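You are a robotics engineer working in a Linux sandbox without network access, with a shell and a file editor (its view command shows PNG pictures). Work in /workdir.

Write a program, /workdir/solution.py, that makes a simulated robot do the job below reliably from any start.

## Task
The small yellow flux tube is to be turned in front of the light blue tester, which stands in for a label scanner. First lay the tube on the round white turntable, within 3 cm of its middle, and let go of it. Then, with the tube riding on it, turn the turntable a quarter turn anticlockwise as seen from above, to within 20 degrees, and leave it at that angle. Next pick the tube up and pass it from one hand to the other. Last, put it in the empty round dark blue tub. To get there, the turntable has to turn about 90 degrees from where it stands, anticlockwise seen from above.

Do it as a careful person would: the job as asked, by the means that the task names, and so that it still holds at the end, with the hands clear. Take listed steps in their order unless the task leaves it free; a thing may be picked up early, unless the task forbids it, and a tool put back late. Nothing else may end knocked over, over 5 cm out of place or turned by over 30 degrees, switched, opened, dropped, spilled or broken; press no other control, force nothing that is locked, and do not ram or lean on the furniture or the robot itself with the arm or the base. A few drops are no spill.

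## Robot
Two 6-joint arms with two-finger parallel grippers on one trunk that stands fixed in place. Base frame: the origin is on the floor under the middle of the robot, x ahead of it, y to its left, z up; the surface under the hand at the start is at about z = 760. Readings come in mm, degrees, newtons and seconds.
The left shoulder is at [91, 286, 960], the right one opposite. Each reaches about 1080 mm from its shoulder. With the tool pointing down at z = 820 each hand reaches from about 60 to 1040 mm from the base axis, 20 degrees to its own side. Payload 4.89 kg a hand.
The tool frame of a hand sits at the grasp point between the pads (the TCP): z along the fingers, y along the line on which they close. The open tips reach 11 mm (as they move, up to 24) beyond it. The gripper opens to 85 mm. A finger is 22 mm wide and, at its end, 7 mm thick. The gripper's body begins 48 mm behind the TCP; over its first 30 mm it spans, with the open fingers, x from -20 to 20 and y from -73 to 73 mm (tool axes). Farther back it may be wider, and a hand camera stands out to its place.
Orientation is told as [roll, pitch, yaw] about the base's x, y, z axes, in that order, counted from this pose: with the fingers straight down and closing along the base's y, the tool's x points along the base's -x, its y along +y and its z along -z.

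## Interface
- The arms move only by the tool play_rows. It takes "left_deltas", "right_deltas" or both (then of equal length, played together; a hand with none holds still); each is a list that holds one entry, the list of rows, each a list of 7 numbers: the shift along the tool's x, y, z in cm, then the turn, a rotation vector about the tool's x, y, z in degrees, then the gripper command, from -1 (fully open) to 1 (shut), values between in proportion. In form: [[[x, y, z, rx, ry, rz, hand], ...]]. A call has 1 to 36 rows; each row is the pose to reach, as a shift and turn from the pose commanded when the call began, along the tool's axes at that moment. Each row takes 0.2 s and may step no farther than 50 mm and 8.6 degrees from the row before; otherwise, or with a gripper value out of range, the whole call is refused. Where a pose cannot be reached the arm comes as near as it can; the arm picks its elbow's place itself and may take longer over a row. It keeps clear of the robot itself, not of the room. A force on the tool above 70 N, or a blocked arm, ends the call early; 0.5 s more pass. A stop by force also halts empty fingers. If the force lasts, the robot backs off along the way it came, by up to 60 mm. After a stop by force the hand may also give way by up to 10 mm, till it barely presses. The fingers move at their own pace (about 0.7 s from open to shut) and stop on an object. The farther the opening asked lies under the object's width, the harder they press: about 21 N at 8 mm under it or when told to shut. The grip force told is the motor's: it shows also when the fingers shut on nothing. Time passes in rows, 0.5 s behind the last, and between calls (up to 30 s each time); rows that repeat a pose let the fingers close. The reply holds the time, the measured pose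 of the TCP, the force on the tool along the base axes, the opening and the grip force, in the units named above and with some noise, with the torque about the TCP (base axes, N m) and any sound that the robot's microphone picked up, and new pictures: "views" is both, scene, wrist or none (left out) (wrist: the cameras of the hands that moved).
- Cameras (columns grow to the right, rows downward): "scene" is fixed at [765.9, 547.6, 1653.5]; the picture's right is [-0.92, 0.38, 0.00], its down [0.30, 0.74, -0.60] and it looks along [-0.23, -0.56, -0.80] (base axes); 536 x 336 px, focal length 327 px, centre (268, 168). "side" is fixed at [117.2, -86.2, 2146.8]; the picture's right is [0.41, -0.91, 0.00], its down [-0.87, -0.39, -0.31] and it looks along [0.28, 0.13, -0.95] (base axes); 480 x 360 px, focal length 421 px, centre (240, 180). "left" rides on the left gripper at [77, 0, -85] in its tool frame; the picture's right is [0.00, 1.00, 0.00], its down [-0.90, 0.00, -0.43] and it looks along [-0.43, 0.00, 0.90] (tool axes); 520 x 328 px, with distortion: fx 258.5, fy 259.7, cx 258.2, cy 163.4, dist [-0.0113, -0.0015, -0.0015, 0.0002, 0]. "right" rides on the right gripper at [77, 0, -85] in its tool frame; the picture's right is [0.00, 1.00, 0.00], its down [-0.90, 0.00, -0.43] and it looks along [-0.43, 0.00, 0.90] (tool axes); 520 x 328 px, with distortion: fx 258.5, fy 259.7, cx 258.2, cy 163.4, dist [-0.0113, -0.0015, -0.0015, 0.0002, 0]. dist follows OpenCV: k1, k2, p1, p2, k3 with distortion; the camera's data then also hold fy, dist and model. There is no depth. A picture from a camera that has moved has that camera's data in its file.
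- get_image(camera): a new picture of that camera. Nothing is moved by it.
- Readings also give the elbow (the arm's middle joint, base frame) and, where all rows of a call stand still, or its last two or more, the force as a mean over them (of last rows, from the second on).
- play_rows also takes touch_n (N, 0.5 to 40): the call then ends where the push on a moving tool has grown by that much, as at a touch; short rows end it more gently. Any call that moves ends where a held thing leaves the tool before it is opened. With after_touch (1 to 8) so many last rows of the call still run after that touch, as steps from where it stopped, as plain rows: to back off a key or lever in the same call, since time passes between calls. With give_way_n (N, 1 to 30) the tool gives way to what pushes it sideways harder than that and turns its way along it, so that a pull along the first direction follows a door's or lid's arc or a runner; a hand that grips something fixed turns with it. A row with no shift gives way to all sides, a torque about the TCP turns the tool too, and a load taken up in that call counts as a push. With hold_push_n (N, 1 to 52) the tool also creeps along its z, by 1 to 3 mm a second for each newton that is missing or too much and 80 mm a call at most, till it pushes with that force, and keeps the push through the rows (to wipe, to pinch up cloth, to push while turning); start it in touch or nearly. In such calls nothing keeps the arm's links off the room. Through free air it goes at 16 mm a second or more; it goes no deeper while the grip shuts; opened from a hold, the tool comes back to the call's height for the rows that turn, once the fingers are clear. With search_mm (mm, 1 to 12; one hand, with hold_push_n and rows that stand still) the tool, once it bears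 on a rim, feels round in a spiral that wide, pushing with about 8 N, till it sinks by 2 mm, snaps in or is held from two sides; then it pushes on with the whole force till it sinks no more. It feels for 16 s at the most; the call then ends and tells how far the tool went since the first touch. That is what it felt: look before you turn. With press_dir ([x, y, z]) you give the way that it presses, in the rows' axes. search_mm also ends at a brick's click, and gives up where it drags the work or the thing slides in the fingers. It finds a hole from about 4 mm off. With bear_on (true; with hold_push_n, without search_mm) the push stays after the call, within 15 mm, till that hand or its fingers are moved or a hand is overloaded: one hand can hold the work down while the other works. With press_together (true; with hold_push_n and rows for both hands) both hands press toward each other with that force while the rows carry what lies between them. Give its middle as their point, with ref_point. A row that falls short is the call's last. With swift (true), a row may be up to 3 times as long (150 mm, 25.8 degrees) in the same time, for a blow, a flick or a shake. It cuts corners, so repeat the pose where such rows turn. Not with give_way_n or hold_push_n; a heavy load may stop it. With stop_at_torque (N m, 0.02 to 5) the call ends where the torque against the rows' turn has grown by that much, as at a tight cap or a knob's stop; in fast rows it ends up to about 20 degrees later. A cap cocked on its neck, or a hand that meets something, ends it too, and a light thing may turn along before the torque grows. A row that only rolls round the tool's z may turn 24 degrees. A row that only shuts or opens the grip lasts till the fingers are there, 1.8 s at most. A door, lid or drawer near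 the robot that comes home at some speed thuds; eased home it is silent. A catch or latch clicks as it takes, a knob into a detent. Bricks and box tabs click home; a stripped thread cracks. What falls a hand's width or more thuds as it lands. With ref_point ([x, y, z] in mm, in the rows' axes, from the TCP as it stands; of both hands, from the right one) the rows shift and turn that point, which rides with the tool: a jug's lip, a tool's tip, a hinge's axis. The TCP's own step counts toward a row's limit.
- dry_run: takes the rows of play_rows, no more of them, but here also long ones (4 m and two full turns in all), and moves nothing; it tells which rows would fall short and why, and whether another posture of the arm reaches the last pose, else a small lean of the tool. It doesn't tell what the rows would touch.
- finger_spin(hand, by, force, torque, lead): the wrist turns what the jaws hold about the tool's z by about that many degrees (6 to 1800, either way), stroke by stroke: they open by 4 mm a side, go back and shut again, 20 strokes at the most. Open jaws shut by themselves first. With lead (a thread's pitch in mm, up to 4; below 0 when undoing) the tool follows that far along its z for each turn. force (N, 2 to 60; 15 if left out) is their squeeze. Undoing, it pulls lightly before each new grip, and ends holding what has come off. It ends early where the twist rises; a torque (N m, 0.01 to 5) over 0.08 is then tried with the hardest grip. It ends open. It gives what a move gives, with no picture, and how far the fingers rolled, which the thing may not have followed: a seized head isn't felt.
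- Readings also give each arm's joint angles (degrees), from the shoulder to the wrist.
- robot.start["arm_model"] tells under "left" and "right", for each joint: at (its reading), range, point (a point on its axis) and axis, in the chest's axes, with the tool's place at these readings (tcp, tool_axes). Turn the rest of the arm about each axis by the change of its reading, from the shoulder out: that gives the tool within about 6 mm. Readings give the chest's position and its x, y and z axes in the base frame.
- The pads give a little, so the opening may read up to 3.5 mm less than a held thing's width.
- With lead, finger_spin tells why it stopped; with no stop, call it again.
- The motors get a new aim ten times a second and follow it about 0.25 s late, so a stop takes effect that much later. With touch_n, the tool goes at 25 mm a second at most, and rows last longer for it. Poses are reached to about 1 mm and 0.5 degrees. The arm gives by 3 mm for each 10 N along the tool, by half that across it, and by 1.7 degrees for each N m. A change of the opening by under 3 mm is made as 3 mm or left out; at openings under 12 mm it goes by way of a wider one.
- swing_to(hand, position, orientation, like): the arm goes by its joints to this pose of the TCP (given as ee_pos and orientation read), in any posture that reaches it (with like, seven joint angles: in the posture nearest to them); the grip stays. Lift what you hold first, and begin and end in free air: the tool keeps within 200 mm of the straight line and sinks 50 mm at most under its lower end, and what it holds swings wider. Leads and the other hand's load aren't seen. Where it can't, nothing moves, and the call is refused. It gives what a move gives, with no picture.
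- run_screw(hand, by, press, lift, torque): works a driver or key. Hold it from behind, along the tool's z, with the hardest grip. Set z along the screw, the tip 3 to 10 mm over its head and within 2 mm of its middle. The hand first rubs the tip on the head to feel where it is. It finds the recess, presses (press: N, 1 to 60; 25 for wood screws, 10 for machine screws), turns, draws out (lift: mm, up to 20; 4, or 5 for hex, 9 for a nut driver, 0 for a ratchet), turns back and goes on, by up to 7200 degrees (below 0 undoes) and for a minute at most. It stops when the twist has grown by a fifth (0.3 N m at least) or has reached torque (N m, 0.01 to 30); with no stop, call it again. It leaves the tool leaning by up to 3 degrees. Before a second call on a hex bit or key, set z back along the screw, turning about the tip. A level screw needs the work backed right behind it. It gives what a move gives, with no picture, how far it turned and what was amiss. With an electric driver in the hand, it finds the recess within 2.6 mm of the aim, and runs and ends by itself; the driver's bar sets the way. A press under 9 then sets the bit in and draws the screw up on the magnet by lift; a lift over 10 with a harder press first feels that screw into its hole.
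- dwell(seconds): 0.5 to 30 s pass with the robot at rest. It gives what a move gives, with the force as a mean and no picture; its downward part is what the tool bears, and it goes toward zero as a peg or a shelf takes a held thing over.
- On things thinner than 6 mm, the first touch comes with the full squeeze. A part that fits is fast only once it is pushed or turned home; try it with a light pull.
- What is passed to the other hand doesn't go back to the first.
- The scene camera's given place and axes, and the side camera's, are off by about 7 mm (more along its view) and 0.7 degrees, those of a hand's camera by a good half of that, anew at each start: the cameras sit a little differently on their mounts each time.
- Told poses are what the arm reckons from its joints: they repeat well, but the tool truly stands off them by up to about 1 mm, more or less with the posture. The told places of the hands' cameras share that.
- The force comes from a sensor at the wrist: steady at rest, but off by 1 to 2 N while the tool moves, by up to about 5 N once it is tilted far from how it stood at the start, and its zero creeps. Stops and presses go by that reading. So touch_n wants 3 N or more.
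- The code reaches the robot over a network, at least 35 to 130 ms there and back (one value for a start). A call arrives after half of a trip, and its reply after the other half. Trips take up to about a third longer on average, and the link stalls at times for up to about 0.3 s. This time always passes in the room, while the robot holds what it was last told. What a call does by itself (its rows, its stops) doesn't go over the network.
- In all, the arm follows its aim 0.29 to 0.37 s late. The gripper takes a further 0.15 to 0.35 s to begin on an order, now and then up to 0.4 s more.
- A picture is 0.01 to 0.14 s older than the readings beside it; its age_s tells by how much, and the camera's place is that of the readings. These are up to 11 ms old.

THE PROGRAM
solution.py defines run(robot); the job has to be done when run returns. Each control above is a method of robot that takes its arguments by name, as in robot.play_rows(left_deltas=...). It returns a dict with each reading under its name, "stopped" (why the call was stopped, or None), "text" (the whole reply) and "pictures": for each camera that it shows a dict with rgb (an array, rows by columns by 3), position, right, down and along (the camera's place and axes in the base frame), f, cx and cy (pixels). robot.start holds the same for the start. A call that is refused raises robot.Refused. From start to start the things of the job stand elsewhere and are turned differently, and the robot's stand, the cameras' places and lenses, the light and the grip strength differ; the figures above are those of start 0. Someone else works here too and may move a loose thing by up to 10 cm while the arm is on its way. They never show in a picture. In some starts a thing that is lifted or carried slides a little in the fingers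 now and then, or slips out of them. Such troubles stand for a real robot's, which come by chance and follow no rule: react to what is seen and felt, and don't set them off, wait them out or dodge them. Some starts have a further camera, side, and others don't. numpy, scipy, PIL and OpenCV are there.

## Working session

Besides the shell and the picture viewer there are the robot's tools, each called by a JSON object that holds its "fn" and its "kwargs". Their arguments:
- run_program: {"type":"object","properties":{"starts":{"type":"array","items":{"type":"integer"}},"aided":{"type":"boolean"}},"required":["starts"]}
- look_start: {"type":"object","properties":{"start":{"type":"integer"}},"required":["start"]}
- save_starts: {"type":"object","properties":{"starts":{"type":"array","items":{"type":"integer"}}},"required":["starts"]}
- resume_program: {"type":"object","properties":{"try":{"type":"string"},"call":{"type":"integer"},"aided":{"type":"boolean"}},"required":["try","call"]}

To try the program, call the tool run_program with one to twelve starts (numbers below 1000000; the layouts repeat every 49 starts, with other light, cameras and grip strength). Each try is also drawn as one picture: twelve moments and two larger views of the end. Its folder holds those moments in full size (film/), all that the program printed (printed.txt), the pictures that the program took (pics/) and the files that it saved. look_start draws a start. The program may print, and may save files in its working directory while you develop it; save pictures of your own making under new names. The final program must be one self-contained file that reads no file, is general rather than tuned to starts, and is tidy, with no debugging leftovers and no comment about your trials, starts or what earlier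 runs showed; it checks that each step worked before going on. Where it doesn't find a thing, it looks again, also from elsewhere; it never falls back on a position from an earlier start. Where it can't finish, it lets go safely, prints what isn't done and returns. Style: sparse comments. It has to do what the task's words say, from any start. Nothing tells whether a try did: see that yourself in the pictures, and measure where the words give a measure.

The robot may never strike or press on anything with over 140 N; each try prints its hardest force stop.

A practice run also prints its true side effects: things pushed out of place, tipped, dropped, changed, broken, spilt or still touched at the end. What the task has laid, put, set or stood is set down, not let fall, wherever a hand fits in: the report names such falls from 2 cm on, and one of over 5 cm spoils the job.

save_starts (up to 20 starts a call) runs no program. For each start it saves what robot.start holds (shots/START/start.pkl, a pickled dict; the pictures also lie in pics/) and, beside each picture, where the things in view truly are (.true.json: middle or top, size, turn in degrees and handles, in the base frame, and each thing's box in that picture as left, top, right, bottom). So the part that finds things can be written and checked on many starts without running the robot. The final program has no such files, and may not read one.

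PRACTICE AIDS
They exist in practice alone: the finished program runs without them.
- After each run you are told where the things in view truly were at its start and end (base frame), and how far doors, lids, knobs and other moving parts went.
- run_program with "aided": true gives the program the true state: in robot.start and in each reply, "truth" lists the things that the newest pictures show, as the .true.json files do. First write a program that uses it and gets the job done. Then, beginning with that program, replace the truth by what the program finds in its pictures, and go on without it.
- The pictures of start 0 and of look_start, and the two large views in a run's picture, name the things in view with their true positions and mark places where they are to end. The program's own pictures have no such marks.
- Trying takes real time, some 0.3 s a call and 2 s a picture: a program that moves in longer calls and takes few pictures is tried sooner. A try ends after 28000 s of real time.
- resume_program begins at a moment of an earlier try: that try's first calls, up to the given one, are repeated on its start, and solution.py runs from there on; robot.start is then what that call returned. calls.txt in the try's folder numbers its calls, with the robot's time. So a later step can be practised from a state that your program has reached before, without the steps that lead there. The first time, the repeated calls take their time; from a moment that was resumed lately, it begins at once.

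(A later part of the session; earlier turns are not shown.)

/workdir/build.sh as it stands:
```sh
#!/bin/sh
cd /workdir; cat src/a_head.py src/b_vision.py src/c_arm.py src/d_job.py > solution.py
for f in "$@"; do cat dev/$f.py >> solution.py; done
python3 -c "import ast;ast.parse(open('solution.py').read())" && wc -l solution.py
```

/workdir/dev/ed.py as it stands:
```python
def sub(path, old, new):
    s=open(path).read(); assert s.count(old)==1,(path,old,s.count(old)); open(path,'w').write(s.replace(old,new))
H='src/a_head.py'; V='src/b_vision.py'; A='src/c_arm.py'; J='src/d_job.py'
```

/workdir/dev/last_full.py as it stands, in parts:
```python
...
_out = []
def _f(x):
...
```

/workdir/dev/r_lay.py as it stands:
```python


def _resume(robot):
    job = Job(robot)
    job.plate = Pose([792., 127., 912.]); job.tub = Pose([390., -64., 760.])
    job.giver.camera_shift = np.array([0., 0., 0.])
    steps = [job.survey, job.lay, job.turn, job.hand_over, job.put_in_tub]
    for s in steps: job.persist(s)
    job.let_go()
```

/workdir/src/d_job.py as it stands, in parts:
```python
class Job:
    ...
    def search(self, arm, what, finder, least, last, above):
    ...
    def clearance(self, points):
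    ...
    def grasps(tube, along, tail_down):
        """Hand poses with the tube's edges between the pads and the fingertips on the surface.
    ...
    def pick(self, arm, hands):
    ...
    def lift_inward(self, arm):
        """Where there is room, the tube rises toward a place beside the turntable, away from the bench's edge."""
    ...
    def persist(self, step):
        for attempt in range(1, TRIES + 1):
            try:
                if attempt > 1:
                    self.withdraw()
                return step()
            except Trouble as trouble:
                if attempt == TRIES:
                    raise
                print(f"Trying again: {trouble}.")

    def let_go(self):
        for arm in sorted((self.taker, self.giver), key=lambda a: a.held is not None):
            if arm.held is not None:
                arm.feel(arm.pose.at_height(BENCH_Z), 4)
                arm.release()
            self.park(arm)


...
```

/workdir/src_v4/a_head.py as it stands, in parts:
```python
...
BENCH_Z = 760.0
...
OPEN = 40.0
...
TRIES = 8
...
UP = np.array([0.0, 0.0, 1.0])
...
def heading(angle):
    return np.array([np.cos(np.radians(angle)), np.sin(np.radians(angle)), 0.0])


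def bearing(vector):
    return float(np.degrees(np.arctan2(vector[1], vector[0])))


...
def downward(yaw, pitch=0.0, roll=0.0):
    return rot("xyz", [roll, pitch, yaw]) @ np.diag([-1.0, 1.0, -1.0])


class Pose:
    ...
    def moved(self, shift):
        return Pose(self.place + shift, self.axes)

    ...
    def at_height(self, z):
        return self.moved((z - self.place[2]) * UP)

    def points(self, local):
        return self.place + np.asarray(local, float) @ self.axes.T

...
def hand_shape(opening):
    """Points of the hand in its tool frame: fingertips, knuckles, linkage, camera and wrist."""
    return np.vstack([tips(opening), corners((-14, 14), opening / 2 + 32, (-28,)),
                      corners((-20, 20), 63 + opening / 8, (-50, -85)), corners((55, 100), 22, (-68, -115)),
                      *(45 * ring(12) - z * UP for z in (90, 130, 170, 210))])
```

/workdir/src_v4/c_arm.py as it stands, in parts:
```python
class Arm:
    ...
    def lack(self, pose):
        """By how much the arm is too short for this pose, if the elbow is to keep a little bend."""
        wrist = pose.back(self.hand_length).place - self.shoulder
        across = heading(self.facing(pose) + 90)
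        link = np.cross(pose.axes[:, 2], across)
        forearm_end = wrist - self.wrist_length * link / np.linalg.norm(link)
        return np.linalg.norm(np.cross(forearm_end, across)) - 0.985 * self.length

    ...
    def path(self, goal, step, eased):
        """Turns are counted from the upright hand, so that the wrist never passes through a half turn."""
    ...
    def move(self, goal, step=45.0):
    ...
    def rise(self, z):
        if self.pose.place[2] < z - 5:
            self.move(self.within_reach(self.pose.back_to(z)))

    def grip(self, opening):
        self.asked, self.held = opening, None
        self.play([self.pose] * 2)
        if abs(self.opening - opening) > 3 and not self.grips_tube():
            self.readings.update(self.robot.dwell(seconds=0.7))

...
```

```bash
cd /workdir && cut -c1-220 runs/035_start1112/out.txt | sed -n 14,70p; cat dev/vl.py | head -30
```

```text
move left P[520.0,400.0,1100.0][180,0,180] -> None t=105.0 at[519.3, 400.1, 1098.5] op=40.1 g=0.0 F=[0.4, -0.6, 0.0] 
move left P[795.0,240.2,1061.5][-180,0,90] -> None t=109.3 at[795.3, 240.5, 1061.2] op=40.1 g=0.1 F=[0.1, 0.5, -0.3] 
  [pic 3 call 9] left 
  best [0.9] least 0.75 -> P[888.5,330.9,768.0][-90,0,-27]
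move left P[891.2,329.6,996.5][180,0,153] -> None t=113.8 at[891.2, 330.2, 995.9] op=40.1 g=0.1 F=[-0.2, -0.3, 0.1] 
feel left P[891.2,329.6,850.6][180,0,153] 5 6 -> False t=120.6 at[891.1, 329.9, 850.6] op=40.1 g=0.0 F=[-0.1, 0.2, 0.5] 
  [pic 4 call 12] left 
  best [0.89] least 0.7 -> P[889.3,331.0,767.1][-89,0,-27]
approach  left  -> P[892.0,329.6,781.7][180,0,153] plate=P[795.0,130.2,911.5][0,0,0] tube=P[889.3,331.0,767.1][-89,0,-27] tub=None turned=0.0 shift=[0.3, 5.0, 0.0]
feel left P[892.0,329.6,809.7][180,0,153] 5.00 6.00 -> False t=124.4 at[892.0, 330.3, 809.6] op=40.1 g=0.1 F=[0.1, 0.3, 0.3] 
feel left P[892.0,329.6,766.7][180,0,153] -> True t=128.1 at[891.8, 330.0, 782.5] op=40.1 g=0.1 F=[-0.2, 0.0, 1.2] stopped in row 16 (left hand): the force on the tool changed by as much as was asked; the commanded pose 
feel left P[871.7,340.3,795.5][180,0,153] 4 -> False t=130.4 at[872.3, 340.0, 795.8] op=40.1 g=0.1 F=[0.3, 0.0, 0.0] 
feel left P[857.7,311.5,795.8][180,0,153] 3 -> False t=133.6 at[857.5, 311.9, 795.6] op=40.1 g=0.1 F=[-0.2, 0.1, -0.4] 
move left P[857.6,311.9,855.6][-180,0,153] 20 -> None t=135.5 at[857.3, 311.8, 855.8] op=40.1 g=0.1 F=[0.1, -0.2, -0.5] 
move left P[857.6,311.9,996.5][-180,0,153] -> None t=137.4 at[857.5, 311.6, 996.4] op=40.1 g=0.0 F=[-0.4, -0.1, -0.5] 
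move left P[892.0,329.6,996.5][180,0,-27] -> None t=145.1 at[891.6, 329.6, 996.2] op=40.1 g=0.2 F=[0.0, -0.1, -0.2] 
  [pic 5 call 20] left 
  best [1.0] least 0.75 -> P[883.1,318.3,768.0][2,0,-22]
move left P[885.9,317.2,996.5][180,0,-22] -> None t=146.6 at[886.0, 316.7, 996.4] op=40.1 g=0.0 F=[-0.1, 0.3, -0.2] 
feel left P[885.9,317.2,850.6][180,0,-22] 5 6 -> False t=153.4 at[886.4, 317.3, 851.0] op=40.1 g=0.1 F=[-0.2, -0.1, 0.3] 
  [pic 6 call 23] left 
  best [0.97] least 0.7 -> P[883.1,317.5,767.8][3,1,-22]
approach  left  -> P[885.9,316.4,782.4][180,0,-22] plate=P[795.0,130.2,911.5][0,0,0] tube=P[883.1,317.5,767.8][3,1,-22] tub=None turned=0.0 shift=[0.3, 5.0, 0.0]
feel left P[885.9,316.4,810.4][180,0,-22] 5.00 6.00 -> False t=156.7 at[886.2, 316.0, 810.1] op=40.1 g=0.1 F=[-0.2, 0.0, 0.4] 
feel left P[885.9,316.4,767.4][180,0,-22] -> True t=160.6 at[885.8, 316.2, 782.4] op=40.1 g=0.3 F=[-0.4, 0.0, 0.8] stopped in row 17 (left hand): the force on the tool changed by as much as was asked; the commanded pose 
move left P[885.8,316.2,784.4][-180,0,-22] -> None t=161.9 at[886.0, 316.1, 784.5] op=40.1 g=0.0 F=[0.1, 0.0, 0.0] 
grip left 0 -> None t=163.5 at[886.0, 316.1, 784.5] op=18.5 g=30.9 F=[0.1, 0.0, -0.1] 
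  [pic 7 call 28] left 
  best [0.84] least 0.55 -> P[882.2,317.2,766.1][1,2,-21]
see_held left P[-3.3,-0.0,16.7][-180,-1,0] -> P[-4.0,0.5,18.4][-179,-3,-1] 
calibrate left 760.70 -> None [0.3, 4.5, -1.6]
  [call 29] STOP stopped in row 5 (left hand): the held thing left the tool; the commanded pose is now the measured one
move left P[864.7,307.0,996.5][-180,0,-22] !! Trouble('the tube slipped out of the left hand')
move left P[874.5,310.9,962.4][-180,0,-22] 20 -> None t=168.0 at[874.7, 311.1, 962.4] op=0.0 g=24.7 F=[-0.1, 0.1, -0.3] 
move left P[874.4,311.0,996.5][-180,0,-22] -> None t=169.3 at[873.7, 310.7, 996.4] op=40.1 g=0.1 F=[0.1, 0.4, 0.1] 
move left P[874.3,311.4,996.5][180,0,159] -> None t=176.9 at[874.6, 311.9, 996.3] op=40.1 g=0.1 F=[-0.1, -0.2, -0.3] 
  [pic 8 call 34] left 
  best [1.0] least 0.75 -> P[871.7,318.3,769.1][1,0,-20]
move left P[874.6,317.3,996.5][180,0,160] -> None t=178.7 at[874.6, 317.6, 997.1] op=40.1 g=0.1 F=[-0.2, -0.2, -0.2] 
feel left P[874.6,317.3,851.7][180,0,160] 5 6 -> False t=185.5 at[875.3, 316.7, 851.3] op=40.1 g=0.0 F=[0.1, -0.3, 0.2] 
  [pic 9 call 37] left 
  best [1.0] least 0.7 -> P[871.8,319.0,770.2][0,0,-20]
approach  left  -> P[874.6,318.0,784.8][180,0,160] plate=P[795.0,130.2,911.5][0,0,0] tube=P[871.8,319.0,770.2][0,0,-20] tub=None turned=0.0 shift=[0.3, 4.5, -1.6]
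feel left P[874.6,318.0,812.8][180,0,160] 5.00 6.00 -> False t=188.4 at[874.8, 318.1, 812.9] op=40.1 g=0.0 F=[0.5, 0.3, 0.2] 
feel left P[874.6,318.0,769.8][180,0,160] -> True t=192.5 at[874.6, 318.0, 782.7] op=40.1 g=0.0 F=[0.0, 0.1, 0.9] stopped in row 18 (left hand): the force on the tool changed by as much as was asked; the commanded pose n
move left P[874.6,318.0,784.7][-180,0,160] -> None t=193.7 at[874.6, 317.9, 784.6] op=40.1 g=0.1 F=[0.3, 0.1, 0.1] 
grip left 0 -> None t=195.2 at[874.8, 318.0, 784.9] op=18.7 g=30.3 F=[0.5, 0.2, 0.5] 
  [pic 10 call 42] left 
  best [0.92] least 0.55 -> P[871.0,318.9,771.1][0,2,-20]
see_held left P[3.1,0.0,14.4][-180,-1,180] -> P[3.9,-0.4,13.8][-179,-2,179] 
calibrate left 761.04 -> None [0.3, 4.9, 1.4]
move left P[864.7,307.0,996.5][-180,0,160] -> None t=197.8 at[863.9, 305.9, 996.0] op=18.7 g=31.0 F=[0.0, 0.0, -0.5] 
move left P[795.0,130.2,1001.5][180,0,165] -> None t=200.1 at[795.3, 129.6, 1000.3] op=18.7 g=31.0 F=[0.1, 0.6, -0.4] 
  [pic 11 call 45] left 
  best [0.86, 0.1, 0.08] least 0.45 -> P[795.3,130.5,911.0][0,0,0]
  [pic 12 call 46] left 
  best [0.88] least 0.55 -> P[793.4,131.0,980.9][1,-1,-15]
import pickle,sys,numpy as np,cv2
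log=pickle.load(open(sys.argv[1]+'/log.pkl','rb'))
idx=[int(a) for a in sys.argv[2:]] or range(len(log))
ims=[]
for i in idx:
    im=log[i]['pic']['rgb'][:,:,::-1].copy(); cv2.putText(im,f"{i} {log[i]['tag']}",(5,20),0,0.6,(0,255,255),2); ims.append(im)
H=max(i.shape[0] for i in ims);W=max(i.shape[1] for i in ims);n=3
out=np.zeros((H*((len(ims)+n-1)//n),W*n,3),np.uint8)
for k,i in enumerate(ims): out[k//n*H:k//n*H+i.shape[0],k%n*W:k%n*W+i.shape[1]]=i
cv2.imwrite('dev/v.png',out)
```

```bash
cd /workdir && rm dev/r_lay.py && cat > dev/drops.py <<'E'


def _drops(robot):
    job = Job(robot); arm = job.giver
    rng = np.random.default_rng(int(abs(job.plate.place[0] * 1000)) % 100000)
    job.persist(job.survey)
    def once():
        if arm.held is None:
            job.pick(arm, lambda tube: job.grasps(tube, 3, 0))
            job.lift_inward(arm)
        arm.rise(job.clear_z)
    for k in range(9):
        job.persist(once)
        beside = job.plate.place + 225 * heading(bearing(job.plate.place - arm.shoulder) + 90)
        roll = rng.choice([-1, 1]) * rng.uniform(35, 70)
        hand = None
        for _ in range(200):
            h = Pose(beside + [*rng.uniform(-25, 25, 2), 0], downward(rng.uniform(-100, 100), rng.uniform(-20, 20), roll))
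            h = h.moved((BENCH_Z + rng.uniform(15, 50) - h.points(hand_shape(OPEN))[:, 2].min()) * UP)
            if job.clearance(np.vstack([h.moved(z * UP).points(hand_shape(OPEN)) for z in range(0, 260, 20)])) > 25 and arm.lack(h) < -20 and arm.lack(h.at_height(1020)) < -20:
                hand = h; break
        if hand is None: hand = Pose(beside, downward(0)).at_height(880)
        arm.move(hand.at_height(1020)); arm.move(hand)
        lost = arm.pose * arm.held
        arm.grip(OPEN); arm.lost = lost
        _out.append(f"DROP {k} {_f(lost)}")
        arm.move(hand.at_height(1020))
    job.persist(once)
    job.let_go()
    print("drops done")
_run = _drops
E
./build.sh trace drops
```

```text
923 solution.py
```

{"fn": "run_program", "kwargs": {"starts": [300,301,302,303,304,305,306,307]}}

```text
start 300: the program ran to its end; ended at 196 s after 77 calls; force stops 0; side effects: none; picture: runs/036_start300/film.png
truly, at the start (base frame, mm): yellow flux tube middle [733.0, 337.0, 767.0], turned -45.0 degrees; turntable plate top [757.0, 92.0, 912.0], turned -135.0 degrees; turntable middle [757.0, 92.0, 906.0], turned to 0.0 degrees (shut 0.0, open 360.0); dark blue tub middle [360.0, -63.0, 803.0], turned 116.0 degrees; red test probe middle [467.0, -254.0, 769.0], turned 135.0 degrees; unwound stator core middle [757.0, 92.0, 825.0], turned -135.0 degrees
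truly, at the end (base frame, mm): yellow flux tube middle [884.0, 291.0, 767.0], turned 133.0 degrees; turntable plate top [757.0, 92.0, 912.0], turned -135.0 degrees; turntable middle [757.0, 92.0, 906.0], turned to 0.0 degrees (shut 0.0, open 360.0); dark blue tub middle [360.0, -63.0, 803.0], turned 116.0 degrees; phase insulation paper middle [979.0, 207.0, 760.0], its own corners [[979.0, 238.0, 760.0], [952.0, 227.0, 760.0], [978.0, 173.0, 760.0], [999.0, 205.0, 760.0]], 100% lying open; phase insulation paper middle [1003.0, 243.0, 760.0], its own corners [[998.0, 272.0, 760.0], [982.0, 221.0, 761.0], [1006.0, 218.0, 760.0], [1023.0, 244.0, 761.0]], 100% lying open; phase insulation paper middle [972.0, 142.0, 760.0], its own corners [[979.0, 163.0, 760.0], [945.0, 122.0, 760.0], [945.0, 122.0, 760.0], [1002.0, 132.0, 760.0]], 100% lying open; phase insulation paper middle [1043.0, 259.0, 760.0], its own corners [[1067.0, 283.0, 760.0], [1013.0, 267.0, 760.0], [1037.0, 240.0, 760.0], [1071.0, 252.0, 760.0]], 100% lying open; turntable base middle [757.0, 92.0, 895.0], turned -135.0 degrees; unwound stator core middle [757.0, 92.0, 825.0], turned -135.0 degrees; phase insulation paper middle [1080.0, 289.0, 760.0], its own corners [[1095.0, 316.0, 760.0], [1052.0, 284.0, 760.0], [1084.0, 270.0, 760.0], [1104.0, 295.0, 760.0]], 100% lying open; phase insulation paper middle [1082.0, 324.0, 761.0], its own corners [[1078.0, 345.0, 760.0], [1062.0, 320.0, 760.0], [1067.0, 297.0, 761.0], [1111.0, 326.0, 761.0]], 100% lying open; red test probe middle [467.0, -254.0, 769.0], turned 135.0 degrees; probe lead middle [648.0, -374.0, 764.0]; coil tester power key middle [905.0, -85.0, 796.0], slid to -0.0 (shut 0.0, open 2.0); test voltage dial middle [757.0, -439.0, 820.0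], turned to 0.0 degrees (shut 0.0, open 100.0)
truly, parts that move: turntable turns from 0 (shut) to 360 (open) degrees: 0 at the start, 0 to 0 on the way, 0 at the end; test voltage dial turns from 0 (shut) to 100 (open) degrees: 0 at the start, 0 to 0 on the way, 0 at the end; coil tester power key slides from 0 (shut) to 2 (open) mm: -0 at the start, -0 to -0 on the way, -0 at the end; coil tester test key slides from 0 (shut) to 2 (open) mm: -0 at the start, -0 to -0 on the way, -0 at the end
Trying again: the tube stood on its edge.
Traceback (most recent call last):
  File "solution.py", line 890, in run
    try: _run(spy)
         ~~~~^^^^^
  File "solution.py", line 915, in _drops
    arm.move(hand.at_height(1020)); arm.move(hand)
                                    ~~~~~~~~^^^^^^
  File "solution.py", line 852, in w
    r = fn(*a, **k)
  File "solution.py", line 385, in move
    stopped = self.play(self.path(goal, step, True))
  File "solution.py", line 369, in play
    self.check_grip()
    ~~~~~~~~~~~~~~~^^
  File "solution.py", line 358, in check_grip
    raise Trouble(f"the tube slipped out of the {self.name} hand")
<run_path>.Trouble: the tube slipped out of the left hand

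start 301: the program ran to its end; ended at 119 s after 47 calls; force stops 0; side effects: none; picture: runs/036_start301/film.png
truly, at the start (base frame, mm): yellow flux tube middle [848.0, 410.0, 767.0], turned -45.0 degrees; turntable plate top [792.0, 127.0, 912.0], turned -135.0 degrees; turntable middle [792.0, 127.0, 906.0], turned to 0.0 degrees (shut 0.0, open 360.0); dark blue tub middle [420.0, -38.0, 803.0], turned -120.0 degrees; red test probe middle [503.0, -219.0, 769.0], turned 135.0 degrees; turntable base middle [792.0, 127.0, 895.0], turned -135.0 degrees; unwound stator core middle [792.0, 127.0, 825.0], turned -135.0 degrees; earth lead middle [800.0, -182.0, 766.0]
truly, at the end (base frame, mm): yellow flux tube middle [915.0, 341.0, 767.0], turned -134.0 degrees; turntable plate top [792.0, 127.0, 912.0], turned -135.0 degrees; turntable middle [792.0, 127.0, 906.0], turned to 0.0 degrees (shut 0.0, open 360.0); dark blue tub middle [420.0, -38.0, 803.0], turned -120.0 degrees; turntable base middle [792.0, 127.0, 895.0], turned -135.0 degrees; unwound stator core middle [792.0, 127.0, 825.0], turned -135.0 degrees; phase insulation paper middle [1015.0, 242.0, 760.0], its own corners [[1015.0, 274.0, 760.0], [987.0, 262.0, 760.0], [1014.0, 208.0, 760.0], [1035.0, 241.0, 760.0]], 100% lying open; phase insulation paper middle [1038.0, 278.0, 760.0], its own corners [[1033.0, 308.0, 760.0], [1017.0, 257.0, 761.0], [1042.0, 254.0, 760.0], [1059.0, 280.0, 761.0]], 100% lying open; phase insulation paper middle [1008.0, 178.0, 760.0], its own corners [[1014.0, 198.0, 760.0], [981.0, 158.0, 760.0], [981.0, 158.0, 760.0], [1038.0, 167.0, 760.0]], 100% lying open; phase insulation paper middle [1078.0, 295.0, 760.0], its own corners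 [[1102.0, 318.0, 760.0], [1049.0, 303.0, 760.0], [1073.0, 275.0, 760.0], [1106.0, 288.0, 760.0]], 100% lying open; red test probe middle [503.0, -219.0, 769.0], turned 135.0 degrees; phase insulation paper middle [1116.0, 325.0, 760.0], its own corners [[1130.0, 352.0, 760.0], [1088.0, 319.0, 760.0], [1119.0, 306.0, 760.0], [1139.0, 331.0, 760.0]], 100% lying open; phase insulation paper middle [1117.0, 359.0, 761.0], its own corners [[1113.0, 380.0, 760.0], [1097.0, 356.0, 760.0], [1103.0, 332.0, 761.0], [1147.0, 362.0, 761.0]], 100% lying open; phase insulation paper middle [1129.0, 355.0, 760.0], its own corners [[1128.0, 387.0, 760.0], [1106.0, 334.0, 760.0], [1125.0, 325.0, 760.0], [1150.0, 356.0, 760.0]], 100% lying open; probe lead middle [683.0, -339.0, 764.0]; test voltage dial middle [792.0, -403.0, 820.0], turned to 0.0 degrees (shut 0.0, open 100.0)
truly, parts that move: turntable turns from 0 (shut) to 360 (open) degrees: 0 at the start, 0 to 0 on the way, 0 at the end; test voltage dial turns from 0 (shut) to 100 (open) degrees: 0 at the start, 0 to 0 on the way, 0 at the end; coil tester power key slides from 0 (shut) to 2 (open) mm: -0 at the start, -0 to -0 on the way, -0 at the end; coil tester test key slides from 0 (shut) to 2 (open) mm: -0 at the start, -0 to -0 on the way, -0 at the end
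Trying again: the left hand missed the tube.
Traceback (most recent call last):
  File "solution.py", line 890, in run
    try: _run(spy)
         ~~~~^^^^^
  File "solution.py", line 915, in _drops
    arm.move(hand.at_height(1020)); arm.move(hand)
    ~~~~~~~~^^^^^^^^^^^^^^^^^^^^^^
  File "solution.py", line 852, in w
    r = fn(*a, **k)
  File "solution.py", line 385, in move
    stopped = self.play(self.path(goal, step, True))
  File "solution.py", line 369, in play
    self.check_grip()
    ~~~~~~~~~~~~~~~^^
  File "solution.py", line 358, in check_grip
    raise Trouble(f"the tube slipped out of the {self.name} hand")
<run_path>.Trouble: the tube slipped out of the left hand

start 302: the program ran to its end; ended at 214 s after 95 calls; force stops 0; side effects: none; picture: runs/036_start302/film.png
truly, at the start (base frame, mm): yellow flux tube middle [778.0, 324.0, 767.0], turned -45.0 degrees; turntable plate top [721.0, 127.0, 912.0], turned -135.0 degrees; turntable middle [721.0, 127.0, 906.0], turned to 0.0 degrees (shut 0.0, open 360.0); dark blue tub middle [358.0, -92.0, 803.0], turned -145.0 degrees; turntable base middle [721.0, 127.0, 895.0], turned -135.0 degrees; red test probe middle [432.0, -219.0, 769.0], turned 135.0 degrees; unwound stator core middle [721.0, 127.0, 825.0], turned -135.0 degrees; earth lead middle [729.0, -182.0, 766.0]; coil tester test key middle [836.0, -83.0, 796.0], slid to -0.0 (shut 0.0, open 2.0); probe lead middle [612.0, -339.0, 764.0]; coil tester power key middle [869.0, -49.0, 796.0], slid to -0.0 (shut 0.0, open 2.0)
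truly, at the end (base frame, mm): yellow flux tube middle [836.0, 448.0, 765.0], turned -14.0 degrees; turntable plate top [721.0, 127.0, 912.0], turned -135.0 degrees; turntable middle [721.0, 127.0, 906.0], turned to 0.0 degrees (shut 0.0, open 360.0); dark blue tub middle [358.0, -92.0, 803.0], turned -145.0 degrees; phase insulation paper middle [944.0, 242.0, 760.0], its own corners [[944.0, 274.0, 760.0], [916.0, 262.0, 760.0], [943.0, 208.0, 760.0], [964.0, 241.0, 760.0]], 100% lying open; phase insulation paper middle [968.0, 278.0, 760.0], its own corners [[963.0, 308.0, 760.0], [946.0, 257.0, 761.0], [971.0, 254.0, 760.0], [988.0, 280.0, 761.0]], 100% lying open; turntable base middle [721.0, 127.0, 895.0], turned -135.0 degrees; phase insulation paper middle [937.0, 178.0, 760.0], its own corners [[943.0, 198.0, 760.0], [910.0, 158.0, 760.0], [910.0, 158.0, 760.0], [967.0, 167.0, 760.0]], 100% lying open; phase insulation paper middle [1007.0, 295.0, 760.0], its own corners [[1031.0, 318.0, 760.0], [978.0, 303.0, 760.0], [1002.0, 275.0, 760.0], [1036.0, 288.0, 760.0]], 100% lying open; unwound stator core middle [721.0, 127.0, 825.0], turned -135.0 degrees; phase insulation paper middle [1045.0, 325.0, 760.0], its own corners [[1059.0, 352.0, 760.0], [1017.0, 319.0, 760.0], [1048.0, 306.0, 760.0], [1069.0, 331.0, 760.0]], 100% lying open; phase insulation paper middle [1047.0, 359.0, 761.0], its own corners [[1042.0, 380.0, 760.0], [1026.0, 356.0, 760.0], [1032.0, 332.0, 761.0], [1076.0, 362.0, 761.0]], 100% lying open; phase insulation paper middle [1059.0, 355.0, 760.0], its own corners [[1057.0, 387.0, 760.0], [1035.0, 334.0, 760.0], [1055.0, 325.0, 760.0], [1079.0, 356.0, 760.0]], 100% lying open; red test probe middle [432.0, -219.0, 769.0], turned 135.0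 degrees; probe lead middle [612.0, -339.0, 764.0]; test voltage dial middle [721.0, -403.0, 820.0], turned to 0.0 degrees (shut 0.0, open 100.0)
truly, parts that move: turntable turns from 0 (shut) to 360 (open) degrees: 0 at the start, 0 to 0 on the way, 0 at the end; coil tester test key slides from 0 (shut) to 2 (open) mm: -0 at the start, -0 to -0 on the way, -0 at the end; coil tester power key slides from 0 (shut) to 2 (open) mm: -0 at the start, -0 to -0 on the way, -0 at the end; test voltage dial turns from 0 (shut) to 100 (open) degrees: 0 at the start, 0 to 0 on the way, 0 at the end; high voltage key slides from 0 (shut) to 2 (open) mm: -0 at the start, -0 to -0 on the way, -0 at the end
Trying again: the tube slipped out of the left hand.
Traceback (most recent call last):
  File "solution.py", line 890, in run
    try: _run(spy)
         ~~~~^^^^^
  File "solution.py", line 915, in _drops
    arm.move(hand.at_height(1020)); arm.move(hand)
                                    ~~~~~~~~^^^^^^
  File "solution.py", line 852, in w
    r = fn(*a, **k)
  File "solution.py", line 385, in move
    stopped = self.play(self.path(goal, step, True))
  File "solution.py", line 369, in play
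    self.check_grip()
    ~~~~~~~~~~~~~~~^^
  File "solution.py", line 358, in check_grip
    raise Trouble(f"the tube slipped out of the {self.name} hand")
<run_path>.Trouble: the tube slipped out of the left hand

start 303: the program ran to its end; ended at 162 s after 62 calls; force stops 0; side effects: none; picture: runs/036_start303/film.png
truly, at the start (base frame, mm): yellow flux tube middle [859.0, 295.0, 767.0], turned -45.0 degrees; turntable plate top [792.0, 57.0, 912.0], turned -135.0 degrees; turntable middle [792.0, 57.0, 906.0], turned to 0.0 degrees (shut 0.0, open 360.0); dark blue tub middle [407.0, -105.0, 803.0], turned 23.0 degrees; red test probe middle [503.0, -290.0, 769.0], turned 135.0 degrees; earth lead middle [800.0, -252.0, 766.0]; unwound stator core middle [792.0, 57.0, 825.0], turned -135.0 degrees; probe lead middle [683.0, -410.0, 764.0]
truly, at the end (base frame, mm): yellow flux tube middle [930.0, 227.0, 767.0], turned -150.0 degrees; turntable plate top [792.0, 57.0, 912.0], turned -135.0 degrees; turntable middle [792.0, 57.0, 906.0], turned to 0.0 degrees (shut 0.0, open 360.0); dark blue tub middle [407.0, -105.0, 803.0], turned 23.0 degrees; turntable base middle [792.0, 57.0, 895.0], turned -135.0 degrees; unwound stator core middle [792.0, 57.0, 825.0], turned -135.0 degrees; phase insulation paper middle [1015.0, 171.0, 760.0], its own corners [[1015.0, 203.0, 760.0], [987.0, 191.0, 760.0], [1014.0, 138.0, 760.0], [1035.0, 170.0, 760.0]], 100% lying open; phase insulation paper middle [1038.0, 207.0, 760.0], its own corners [[1033.0, 237.0, 760.0], [1017.0, 186.0, 761.0], [1042.0, 183.0, 760.0], [1059.0, 209.0, 761.0]], 100% lying open; phase insulation paper middle [1008.0, 107.0, 760.0], its own corners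 [[1014.0, 127.0, 760.0], [981.0, 87.0, 760.0], [981.0, 87.0, 760.0], [1038.0, 97.0, 760.0]], 100% lying open; phase insulation paper middle [1078.0, 224.0, 760.0], its own corners [[1102.0, 247.0, 760.0], [1049.0, 232.0, 760.0], [1073.0, 204.0, 760.0], [1106.0, 217.0, 760.0]], 100% lying open; phase insulation paper middle [1116.0, 254.0, 760.0], its own corners [[1130.0, 281.0, 760.0], [1088.0, 248.0, 760.0], [1119.0, 235.0, 760.0], [1139.0, 260.0, 760.0]], 100% lying open; red test probe middle [503.0, -290.0, 769.0], turned 135.0 degrees; phase insulation paper middle [1117.0, 289.0, 761.0], its own corners [[1113.0, 309.0, 760.0], [1097.0, 285.0, 760.0], [1103.0, 262.0, 761.0], [1147.0, 291.0, 761.0]], 100% lying open; phase insulation paper middle [1129.0, 284.0, 760.0], its own corners [[1128.0, 316.0, 760.0], [1106.0, 263.0, 760.0], [1126.0, 254.0, 760.0], [1150.0, 285.0, 760.0]], 100% lying open; probe lead middle [683.0, -410.0, 764.0]; coil tester power key middle [940.0, -120.0, 796.0], slid to -0.0 (shut 0.0, open 2.0)
truly, parts that move: turntable turns from 0 (shut) to 360 (open) degrees: 0 at the start, 0 to 0 on the way, 0 at the end; coil tester power key slides from 0 (shut) to 2 (open) mm: -0 at the start, -0 to -0 on the way, -0 at the end; coil tester test key slides from 0 (shut) to 2 (open) mm: -0 at the start, -0 to -0 on the way, -0 at the end
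Traceback (most recent call last):
  File "solution.py", line 890, in run
    try: _run(spy)
         ~~~~^^^^^
  File "solution.py", line 905, in _drops
    job.persist(once)
    ~~~~~~~~~~~^^^^^^
  File "solution.py", line 806, in persist
    return step()
  File "solution.py", line 901, in once
    job.pick(arm, lambda tube: job.grasps(tube, 3, 0))
    ~~~~~~~~^^^^^^^^^^^^^^^^^^^^^^^^^^^^^^^^^^^^^^^^^^
  File "solution.py", line 629, in pick
    self.find_tube(arm, hands)
    ~~~~~~~~~~~~~~^^^^^^^^^^^^
  File "solution.py", line 595, in find_tube
    self.tube = self.search(arm, "tube", self.lying_tubes, 0.75, self.tube,
                ~~~~~~~~~~~^^^^^^^^^^^^^^^^^^^^^^^^^^^^^^^^^^^^^^^^^^^^^^^^
  File "solution.py", line 506, in search
    self.travel(arm, viewpoint)
    ~~~~~~~~~~~^^^^^^^^^^^^^^^^
  File "solution.py", line 471, in travel
    arm.move(goal)
    ~~~~~~~~^^^^^^
  File "solution.py", line 852, in w
    r = fn(*a, **k)
  File "solution.py", line 385, in move
    stopped = self.play(self.path(goal, step, True))
  File "solution.py", line 365, in play
    self.readings.update(self.robot.play_rows(**{f"{self.name}_deltas": [rows]}, **options))
                         ~~~~~~~~~~~~~~~~~~~~^^^^^^^^^^^^^^^^^^^^^^^^^^^^^^^^^^^^^^^^^^^^^^
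  File "solution.py", line 875, in w
    r = a(**kw); s.n += 1
Refused: row 1 steps farther than a row can; nothing moved

start 304: the program ran to its end; ended at 576 s after 219 calls; force stops 0; side effects: none; picture: runs/036_start304/film.png
truly, at the start (base frame, mm): yellow flux tube middle [752.0, 381.0, 767.0], turned -45.0 degrees; turntable plate top [757.0, 163.0, 912.0], turned -135.0 degrees; turntable middle [757.0, 163.0, 906.0], turned to 0.0 degrees (shut 0.0, open 360.0); dark blue tub middle [351.0, -14.0, 803.0], turned -71.0 degrees; unwound stator core middle [757.0, 163.0, 825.0], turned -135.0 degrees; red test probe middle [467.0, -184.0, 769.0], turned 135.0 degrees; earth lead middle [764.0, -146.0, 766.0]; coil tester test key middle [871.0, -48.0, 796.0], slid to -0.0 (shut 0.0, open 2.0); coil tester power key middle [905.0, -14.0, 796.0], slid to -0.0 (shut 0.0, open 2.0); probe lead middle [648.0, -304.0, 764.0]
truly, at the end (base frame, mm): yellow flux tube middle [826.0, 346.0, 765.0], turned -85.0 degrees; turntable plate top [757.0, 163.0, 912.0], turned -135.0 degrees; turntable middle [757.0, 163.0, 906.0], turned to 0.0 degrees (shut 0.0, open 360.0); dark blue tub middle [351.0, -14.0, 803.0], turned -71.0 degrees; red test probe middle [467.0, -184.0, 769.0], turned 135.0 degrees; probe lead middle [648.0, -304.0, 764.0]; turntable base middle [757.0, 163.0, 895.0], turned -135.0 degrees; test voltage dial middle [757.0, -368.0, 820.0], turned to 0.0 degrees (shut 0.0, open 100.0); unwound stator core middle [757.0, 163.0, 825.0], turned -135.0 degrees
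truly, parts that move: turntable turns from 0 (shut) to 360 (open) degrees: 0 at the start, 0 to 0 on the way, 0 at the end; coil tester test key slides from 0 (shut) to 2 (open) mm: -0 at the start, -0 to -0 on the way, -0 at the end; coil tester power key slides from 0 (shut) to 2 (open) mm: -0 at the start, -0 to -0 on the way, -0 at the end; test voltage dial turns from 0 (shut) to 100 (open) degrees: 0 at the start, 0 to 0 on the way, 0 at the end; high voltage key slides from 0 (shut) to 2 (open) mm: -0 at the start, -0 to -0 on the way, -0 at the end
Trying again: the tube stood on its edge.
Trying again: the tube stood on its edge.
Trying again: the tube slipped out of the left hand.
Trying again: the tube slipped out of the left hand.
drops done

start 305: the program ran to its end; ended at 385 s after 160 calls; force stops 0; side effects: none; picture: runs/036_start305/film.png
truly, at the start (base frame, mm): yellow flux tube middle [805.0, 260.0, 767.0], turned -45.0 degrees; turntable plate top [757.0, 92.0, 912.0], turned -135.0 degrees; turntable middle [757.0, 92.0, 906.0], turned to 0.0 degrees (shut 0.0, open 360.0); dark blue tub middle [375.0, -115.0, 803.0], turned 100.0 degrees; red test probe middle [467.0, -254.0, 769.0], turned 135.0 degrees; unwound stator core middle [757.0, 92.0, 825.0], turned -135.0 degrees
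truly, at the end (base frame, mm): yellow flux tube middle [837.0, 261.0, 765.0], turned 76.0 degrees; turntable plate top [757.0, 92.0, 912.0], turned -135.0 degrees; turntable middle [757.0, 92.0, 906.0], turned to -0.1 degrees (shut 0.0, open 360.0); dark blue tub middle [375.0, -115.0, 803.0], turned 100.0 degrees; red test probe middle [467.0, -254.0, 769.0], turned 135.0 degrees; probe lead middle [648.0, -374.0, 764.0]; test voltage dial middle [757.0, -439.0, 820.0], turned to 0.0 degrees (shut 0.0, open 100.0); turntable base middle [757.0, 92.0, 895.0], turned -135.0 degrees
truly, parts that move: turntable turns from 0 (shut) to 360 (open) degrees: 0 at the start, -0.1 to 0 on the way, -0.1 at the end; test voltage dial turns from 0 (shut) to 100 (open) degrees: 0 at the start, 0 to 0 on the way, 0 at the end; coil tester power key slides from 0 (shut) to 2 (open) mm: -0 at the start, -0 to -0 on the way, -0 at the end; coil tester test key slides from 0 (shut) to 2 (open) mm: -0 at the start, -0 to -0 on the way, -0 at the end
drops done

start 306: the program ran to its end; ended at 438 s after 176 calls; force stops 0; side effects: none; picture: runs/036_start306/film.png
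truly, at the start (base frame, mm): yellow flux tube middle [915.0, 252.0, 767.0], turned -45.0 degrees; turntable plate top [792.0, 57.0, 912.0], turned -135.0 degrees; turntable middle [792.0, 57.0, 906.0], turned to 0.0 degrees (shut 0.0, open 360.0); dark blue tub middle [424.0, -99.0, 803.0], turned 152.0 degrees; red test probe middle [503.0, -290.0, 769.0], turned 135.0 degrees; unwound stator core middle [792.0, 57.0, 825.0], turned -135.0 degrees; earth lead middle [800.0, -252.0, 766.0]; probe lead middle [683.0, -409.0, 764.0]
truly, at the end (base frame, mm): yellow flux tube middle [886.0, 224.0, 765.0], turned 131.0 degrees; turntable plate top [792.0, 57.0, 912.0], turned -135.0 degrees; turntable middle [792.0, 57.0, 906.0], turned to 0.0 degrees (shut 0.0, open 360.0); dark blue tub middle [424.0, -99.0, 803.0], turned 152.0 degrees; red test probe middle [503.0, -290.0, 769.0], turned 135.0 degrees; probe lead middle [683.0, -409.0, 764.0]
truly, parts that move: turntable turns from 0 (shut) to 360 (open) degrees: 0 at the start, 0 to 0 on the way, 0 at the end; coil tester power key slides from 0 (shut) to 2 (open) mm: -0 at the start, -0 to -0 on the way, -0 at the end; coil tester test key slides from 0 (shut) to 2 (open) mm: -0 at the start, -0 to -0 on the way, -0 at the end
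Trying again: the left arm can't reach [922. 347. 994.].
Trying again: the left hand missed the tube.
drops done

start 307: the program ran to its end; ended at 428 s after 170 calls; force stops 0; side effects: none; picture: runs/036_start307/film.png
truly, at the start (base frame, mm): yellow flux tube middle [815.0, 356.0, 767.0], turned -45.0 degrees; turntable plate top [792.0, 127.0, 912.0], turned -135.0 degrees; turntable middle [792.0, 127.0, 906.0], turned to 0.0 degrees (shut 0.0, open 360.0); dark blue tub middle [407.0, -93.0, 803.0], turned -76.0 degrees; red test probe middle [503.0, -219.0, 769.0], turned 135.0 degrees; unwound stator core middle [792.0, 127.0, 825.0], turned -135.0 degrees; earth lead middle [800.0, -182.0, 766.0]
truly, at the end (base frame, mm): yellow flux tube middle [871.0, 317.0, 767.0], turned 34.0 degrees; turntable plate top [792.0, 127.0, 912.0], turned -135.0 degrees; turntable middle [792.0, 127.0, 906.0], turned to 0.0 degrees (shut 0.0, open 360.0); dark blue tub middle [407.0, -93.0, 803.0], turned -76.0 degrees; red test probe middle [503.0, -219.0, 769.0], turned 135.0 degrees; probe lead middle [683.0, -339.0, 764.0]; test voltage dial middle [792.0, -403.0, 820.0], turned to 0.0 degrees (shut 0.0, open 100.0); turntable base middle [792.0, 127.0, 895.0], turned -135.0 degrees
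truly, parts that move: turntable turns from 0 (shut) to 360 (open) degrees: 0 at the start, 0 to 0 on the way, 0 at the end; test voltage dial turns from 0 (shut) to 100 (open) degrees: 0 at the start, 0 to 0 on the way, 0 at the end; coil tester power key slides from 0 (shut) to 2 (open) mm: -0 at the start, -0 to -0 on the way, -0 at the end; coil tester test key slides from 0 (shut) to 2 (open) mm: -0 at the start, -0 to -0 on the way, -0 at the end
Trying again: the tube stood on its edge.
drops done
```

```bash
cd /workdir && tail -12 runs/036_start303/out.txt | cut -c1-230; echo; grep -n -B6 -A6 "can't reach" runs/036_start306/out.txt | cut -c1-230; for s in 300 301 302; do echo $s; tail -4 runs/036_start$s/out.txt | cut -c1-200; done
```

```text
grip left 0 -> None t=143.0 at[951.2, 310.8, 788.2] op=17.9 g=25.9 F=[-0.7, -0.5, 0.7] 
  [pic 13 call 55] left 
  best [0.73, 0.72, 0.76, 0.22, 0.51, 0.67, 0.64, 0.48, 0.51, 0.37, 0.58, 0.69, 0.57, 0.37, 0.23] least 0.55 -> P[954.9,310.9,769.8][7,-2,-112]
see_held left P[-3.5,0.0,21.0][180,0,0] -> P[-1.5,-0.2,18.7][177,2,1] 
calibrate left 760.28 -> None [6.2, 6.7, 4.2]
move left P[880.3,229.3,996.3][-170,0,-111] -> None t=148.4 at[880.1, 228.6, 995.8] op=17.9 g=26.3 F=[-0.7, -0.3, -0.1] 
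move left P[914.1,251.8,1020.0][-118,-18,-149] -> None t=151.9 at[914.6, 251.9, 1020.1] op=17.9 g=25.6 F=[-1.7, -3.1, -0.7] 
move left P[914.1,251.8,817.2][-118,-18,-149] -> None t=154.3 at[913.8, 252.2, 817.6] op=17.9 g=25.9 F=[-2.1, -2.6, -0.3] 
grip left 40.00 -> None t=155.8 at[913.8, 252.2, 817.5] op=40.0 g=0.0 F=[-2.2, -2.6, -0.1] 
DROP 2 P[922.3,235.3,807.7][60,-17,-151]
move left P[914.1,251.8,1020.0][-118,-18,-149] -> None t=158.2 at[913.9, 251.7, 1020.2] op=40.0 g=0.1 F=[-2.1, -3.0, -0.9] 
move left P[866.0,204.1,996.3][180,-15,29] !! Refused('row 1 steps farther than a row can; nothing moved')

34-grip left 40.00 -> None t=51.7 at[898.1, 265.1, 810.2] op=40.0 g=0.0 F=[0.0, 0.3, -0.3] 
35-DROP 0 P[909.2,272.1,796.6][40,31,-83]
36-move left P[898.3,264.3,1020.0][144,-16,88] -> None t=54.0 at[898.3, 263.9, 1020.5] op=40.0 g=0.0 F=[-0.1, 0.4, -1.5] 
37-move left P[909.6,269.1,993.8][180,0,97] -> None t=56.7 at[910.0, 269.1, 993.3] op=40.0 g=0.0 F=[0.1, 0.4, 0.3] 
38-  [pic 6 call 24] left 
39-  best [1.0] least 0.75 -> P[919.7,289.3,767.1][0,0,-93]
40:move left P[922.4,346.9,993.8][-180,-15,-93] !! Trouble("the left arm can't reach [922. 347. 994.]")
41:approach  left  !! Trouble("the left arm can't reach [922. 347. 994.]")
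42-move left P[866.1,314.1,1051.6][-175,-4,169] 20 -> None t=64.6 at[866.3, 313.9, 1051.3] op=40.0 g=0.0 F=[-0.1, 0.0, 0.0] 
43-move left P[922.4,346.9,993.8][-180,-15,-93] -> None t=69.3 at[922.4, 346.9, 993.8] op=40.0 g=0.1 F=[-0.7, 0.2, 0.2] 
44-  [pic 7 call 29] left 
45-  best [1.0] least 0.75 -> P[919.9,286.7,767.4][0,0,-93]
46-move left P[922.7,344.3,993.8][-180,-15,-93] -> None t=71.3 at[922.5, 344.2, 994.1] op=40.0 g=0.0 F=[-0.9, 0.4, 0.3] 
47-feel left P[920.8,305.7,849.8][-180,-15,-93] 5 6 -> False t=78.2 at[920.6, 306.1, 849.5] op=40.0 g=0.1 F=[-0.8, 0.1, 0.8] 
300
move left P[855.4,291.2,1020.0][120,7,81] -> None t=193.6 at[855.1, 291.4, 1020.2] op=17.6 g=29.8 F=[-2.7, 1.5, -0.7] 
  [call 76] STOP stopped in row 5 (left hand): the held thing left the tool; the commanded pose is now the measured one
  [call 76] heard: thud
move left P[855.4,291.2,815.6][120,7,81] !! Trouble('the tube slipped out of the left hand')
301
move left P[865.0,307.5,1000.2][-180,0,-103] -> None t=115.6 at[864.5, 307.1, 999.3] op=18.4 g=31.9 F=[0.5, 0.0, -0.4] 
  [call 46] STOP stopped in row 10 (left hand): the held thing left the tool; the commanded pose is now the measured one
  [call 46] heard: thud
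move left P[867.6,352.8,1020.0][-135,19,-150] !! Trouble('the tube slipped out of the left hand')
302
move left P[812.8,331.5,1020.0][138,-9,85] -> None t=210.9 at[812.9, 331.1, 1019.8] op=17.9 g=32.9 F=[-0.3, 0.8, 0.4] 
  [call 94] STOP stopped in row 6 (left hand): the held thing left the tool; the commanded pose is now the measured one
  [call 94] heard: thud
move left P[812.8,331.5,839.6][138,-9,85] !! Trouble('the tube slipped out of the left hand')
```

```bash
cd /workdir && for s in 300 301 302 303 304 305 306 307; do echo -n "$s: "; grep -E "least 0.7 |slipped|missed|DROP" runs/036_start$s/out.txt | python3 -c "
import sys,re
o=[]
for l in sys.stdin:
    if 'DROP' in l: o.append('|')
    elif 'slipped' in l: o.append('SLIP')
    else:
        m=re.search(r'best \[(.*?)\].*-> (P\[.*?\]\[(-?\d+),(-?\d+)|None)',l)
        if m: o.append(m.group(1).replace(' ','')+('' if m.group(3) is None else '/r'+m.group(3)))
print(' '.join(o))"; done; grep -n -B8 "slipped" runs/036_start304/out.txt | cut -c1-200
```

```text
300: 0.97,0.88,1.0,1.0/r1 1.0/r0 | 0.98/r1 | 0.97/r0 | 0.92/r-87 1.0/r0 SLIP
301: 1.0,0.98,1.0,1.0/r-2 1.0/r1 | 1.0/r0 1.0/r3 SLIP
302: 1.0,0.59,1.0/r-1 1.0/r0 | 1.0/r1 | 1.0/r0 SLIP 1.0/r1 | 1.0/r1 | 1.0/r2 SLIP
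303: 1.0,0.57,1.0,1.0/r-2 1.0/r-1 | 0.95/r0 0.91/r-1 0.97/r2 | 0.95/r0 |
304: 1.0,1.0,1.0,1.0/r-1 1.0/r0 | 1.0/r2 | 1.0/r2 | 1.0/r0 1.0/r-1 | 0.92/r93 1.0/r0 0.99/r1 | 0.92/r-90 1.0/r3 1.0/r1 | 1.0/r0 | 1.0/r2 SLIP 1.0/r0 SLIP 1.0/r0 | 1.0/r-1 | 1.0/r0
305: 1.0,0.75,0.58,0.91,1.0/r-1 1.0/r0 | 1.0/r-3 | 1.0/r3 | 1.0/r-2 | 1.0/r1 | 1.0/r0 | 1.0/r2 | 0.99/r2 | 1.0/r2 | 1.0/r0
306: 1.0,1.0,1.0/r-2 1.0/r0 | 1.0/r1 | 1.0/r1 | 1.0/r1 | 1.0/r1 | 1.0/r2 | 1.0/r-5 0.99/r-1 | 1.0/r0 | 0.99/r2 | 1.0/r1
307: 1.0,0.98,0.38,1.0,1.0/r-1 1.0/r-1 | 0.96/r1 | 1.0/r4 | 1.0/r1 | 0.96/r2 | 0.96/r-1 | 0.99/r-1 | 0.91/r92 1.0/r1 | 1.0/r1 | 1.0/r3
219-feel left P[802.3,377.8,767.2][180,0,155] -> True t=417.8 at[802.3, 377.8, 782.7] op=40.3 g=0.0 F=[-0.1, -0.7, 0.9] stopped in row 16 (left hand): the force on the tool changed by as much as was a
220-move left P[802.3,377.8,784.7][180,0,155] -> None t=419.1 at[802.1, 378.0, 784.7] op=40.3 g=0.1 F=[-0.1, -0.7, -0.3] 
221-grip left 0 -> None t=420.9 at[802.1, 377.9, 784.7] op=18.7 g=28.1 F=[-0.2, -0.8, -0.1] 
222-  [pic 33 call 154] left 
223-  best [0.96] least 0.55 -> P[799.0,379.6,768.3][0,1,-25]
224-see_held left P[2.8,-0.0,17.1][-180,-1,180] -> P[3.5,0.3,16.4][-180,-1,180] 
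225-calibrate left 761.03 -> None [5.5, -1.5, -1.3]
226-  [call 155] STOP stopped in row 5 (left hand): the held thing left the tool; the commanded pose is now the measured one
227:move left P[825.6,345.9,994.5][180,0,155] !! Trouble('the tube slipped out of the left hand')
--
239-feel left P[798.6,373.9,767.5][180,0,156] -> True t=443.9 at[799.1, 373.8, 782.8] op=40.1 g=0.5 F=[0.1, -0.5, 0.5] stopped in row 17 (left hand): the force on the tool changed by as much as was as
240-move left P[799.1,373.8,784.8][180,0,156] -> None t=445.2 at[798.9, 373.8, 784.8] op=40.1 g=0.0 F=[-0.4, -0.5, -0.2] 
241-grip left 0 -> None t=446.9 at[798.9, 373.8, 784.8] op=18.7 g=27.6 F=[-0.5, -0.6, -0.2] 
242-  [pic 36 call 168] left 
243-  best [0.95] least 0.55 -> P[795.7,375.3,768.3][0,1,-23]
244-see_held left P[3.3,-0.0,16.9][-180,-1,-180] -> P[3.5,-0.0,16.5][180,-1,179] 
245-calibrate left 761.11 -> None [5.5, -1.5, -1.1]
246-  [call 169] STOP stopped in row 5 (left hand): the held thing left the tool; the commanded pose is now the measured one
247:move left P[825.6,345.9,994.5][180,0,156] !! Trouble('the tube slipped out of the left hand')
```

```bash
cd /workdir && python3 - <<'E'
import sys; sys.path.insert(0,'dev')
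from ed import *
sub(J,'''            except Trouble as trouble:
                if attempt == TRIES:''','''            except (Trouble, self.robot.Refused) as trouble:
                if attempt == TRIES:''')
E
./build.sh; cat dev/t_init.py | head -50; nproc
```

```text
834 solution.py
import sys;sys.path.insert(0,'dev');sys.path.insert(0,'.')
import pickle,numpy as np,glob,json
import solution as S
from multiprocessing import Pool
def one(s):
    class R: start=pickle.load(open(f'shots/{s}/start.pkl','rb'))
    th={t['name']:t for f in glob.glob(f'shots/{s}/pics/*.true.json') for t in json.load(open(f))['things']}
    j=S.Job(R); e=lambda p,n:-1 if p is None else round(float(S.flat_distance(p.place,np.array(th[n]['centre']))))
    row=[s,e(j.plate,'turntable'),e(j.tub,'dark blue tub'),e(j.tube,'yellow flux tube'),-1 if j.tube is None else round(abs(S.wrap(j.tube.direction()+45)))]
    for c in ('left','right'):
        v=S.View(R.start['pictures'][c]); t=th['yellow flux tube']
        pose=S.Pose(t['centre'],S.rot('z',-45)); px=v.pixels(pose.points(S.TUBE))
        f=[f for f in S.tubes_in(v,760) if S.flat_distance(f[0].place,pose.place)<25]
        row.append(round(100*max([x[1] for x in f],default=0)) if v.shows(px).all() else -1)
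        rgb=R.start['pictures'][c]['rgb'].reshape(-1,3).mean(0); row+=[round(rgb.mean()),round(100*rgb[0]/rgb[2])]
    v=S.View(R.start['pictures']['right'])
    row.append(round(100*max([x[1] for x in S.tubs_in(v) if S.flat_distance(x[0].place,np.array(th['dark blue tub']['centre']))<25],default=0)))
    row.append(int('side' in R.start['pictures']))
    return row
ss=sorted(int(x.split('/')[1]) for x in glob.glob('shots/*'))
with Pool(2) as p: r=np.array(p.map(one,ss))
np.save('dev/init.npy',r)
print('s plate tub tube dir | Ltube Lbright Lcast | Rtube Rbright Rcast Rtub side')
print(np.percentile(r,[0,5,50,95,100],axis=0).round().astype(int))
bad=(r[:,1:5]<0).any(1)|(r[:,1:4]>40).any(1)|(r[:,4]>20)
print(r[bad])
for k in (6,7,9,10): o=np.argsort(r[:,k]); print(k,r[o[:3]][:,[0,k]].tolist(),r[o[-3:]][:,[0,k]].tolist())
2
```

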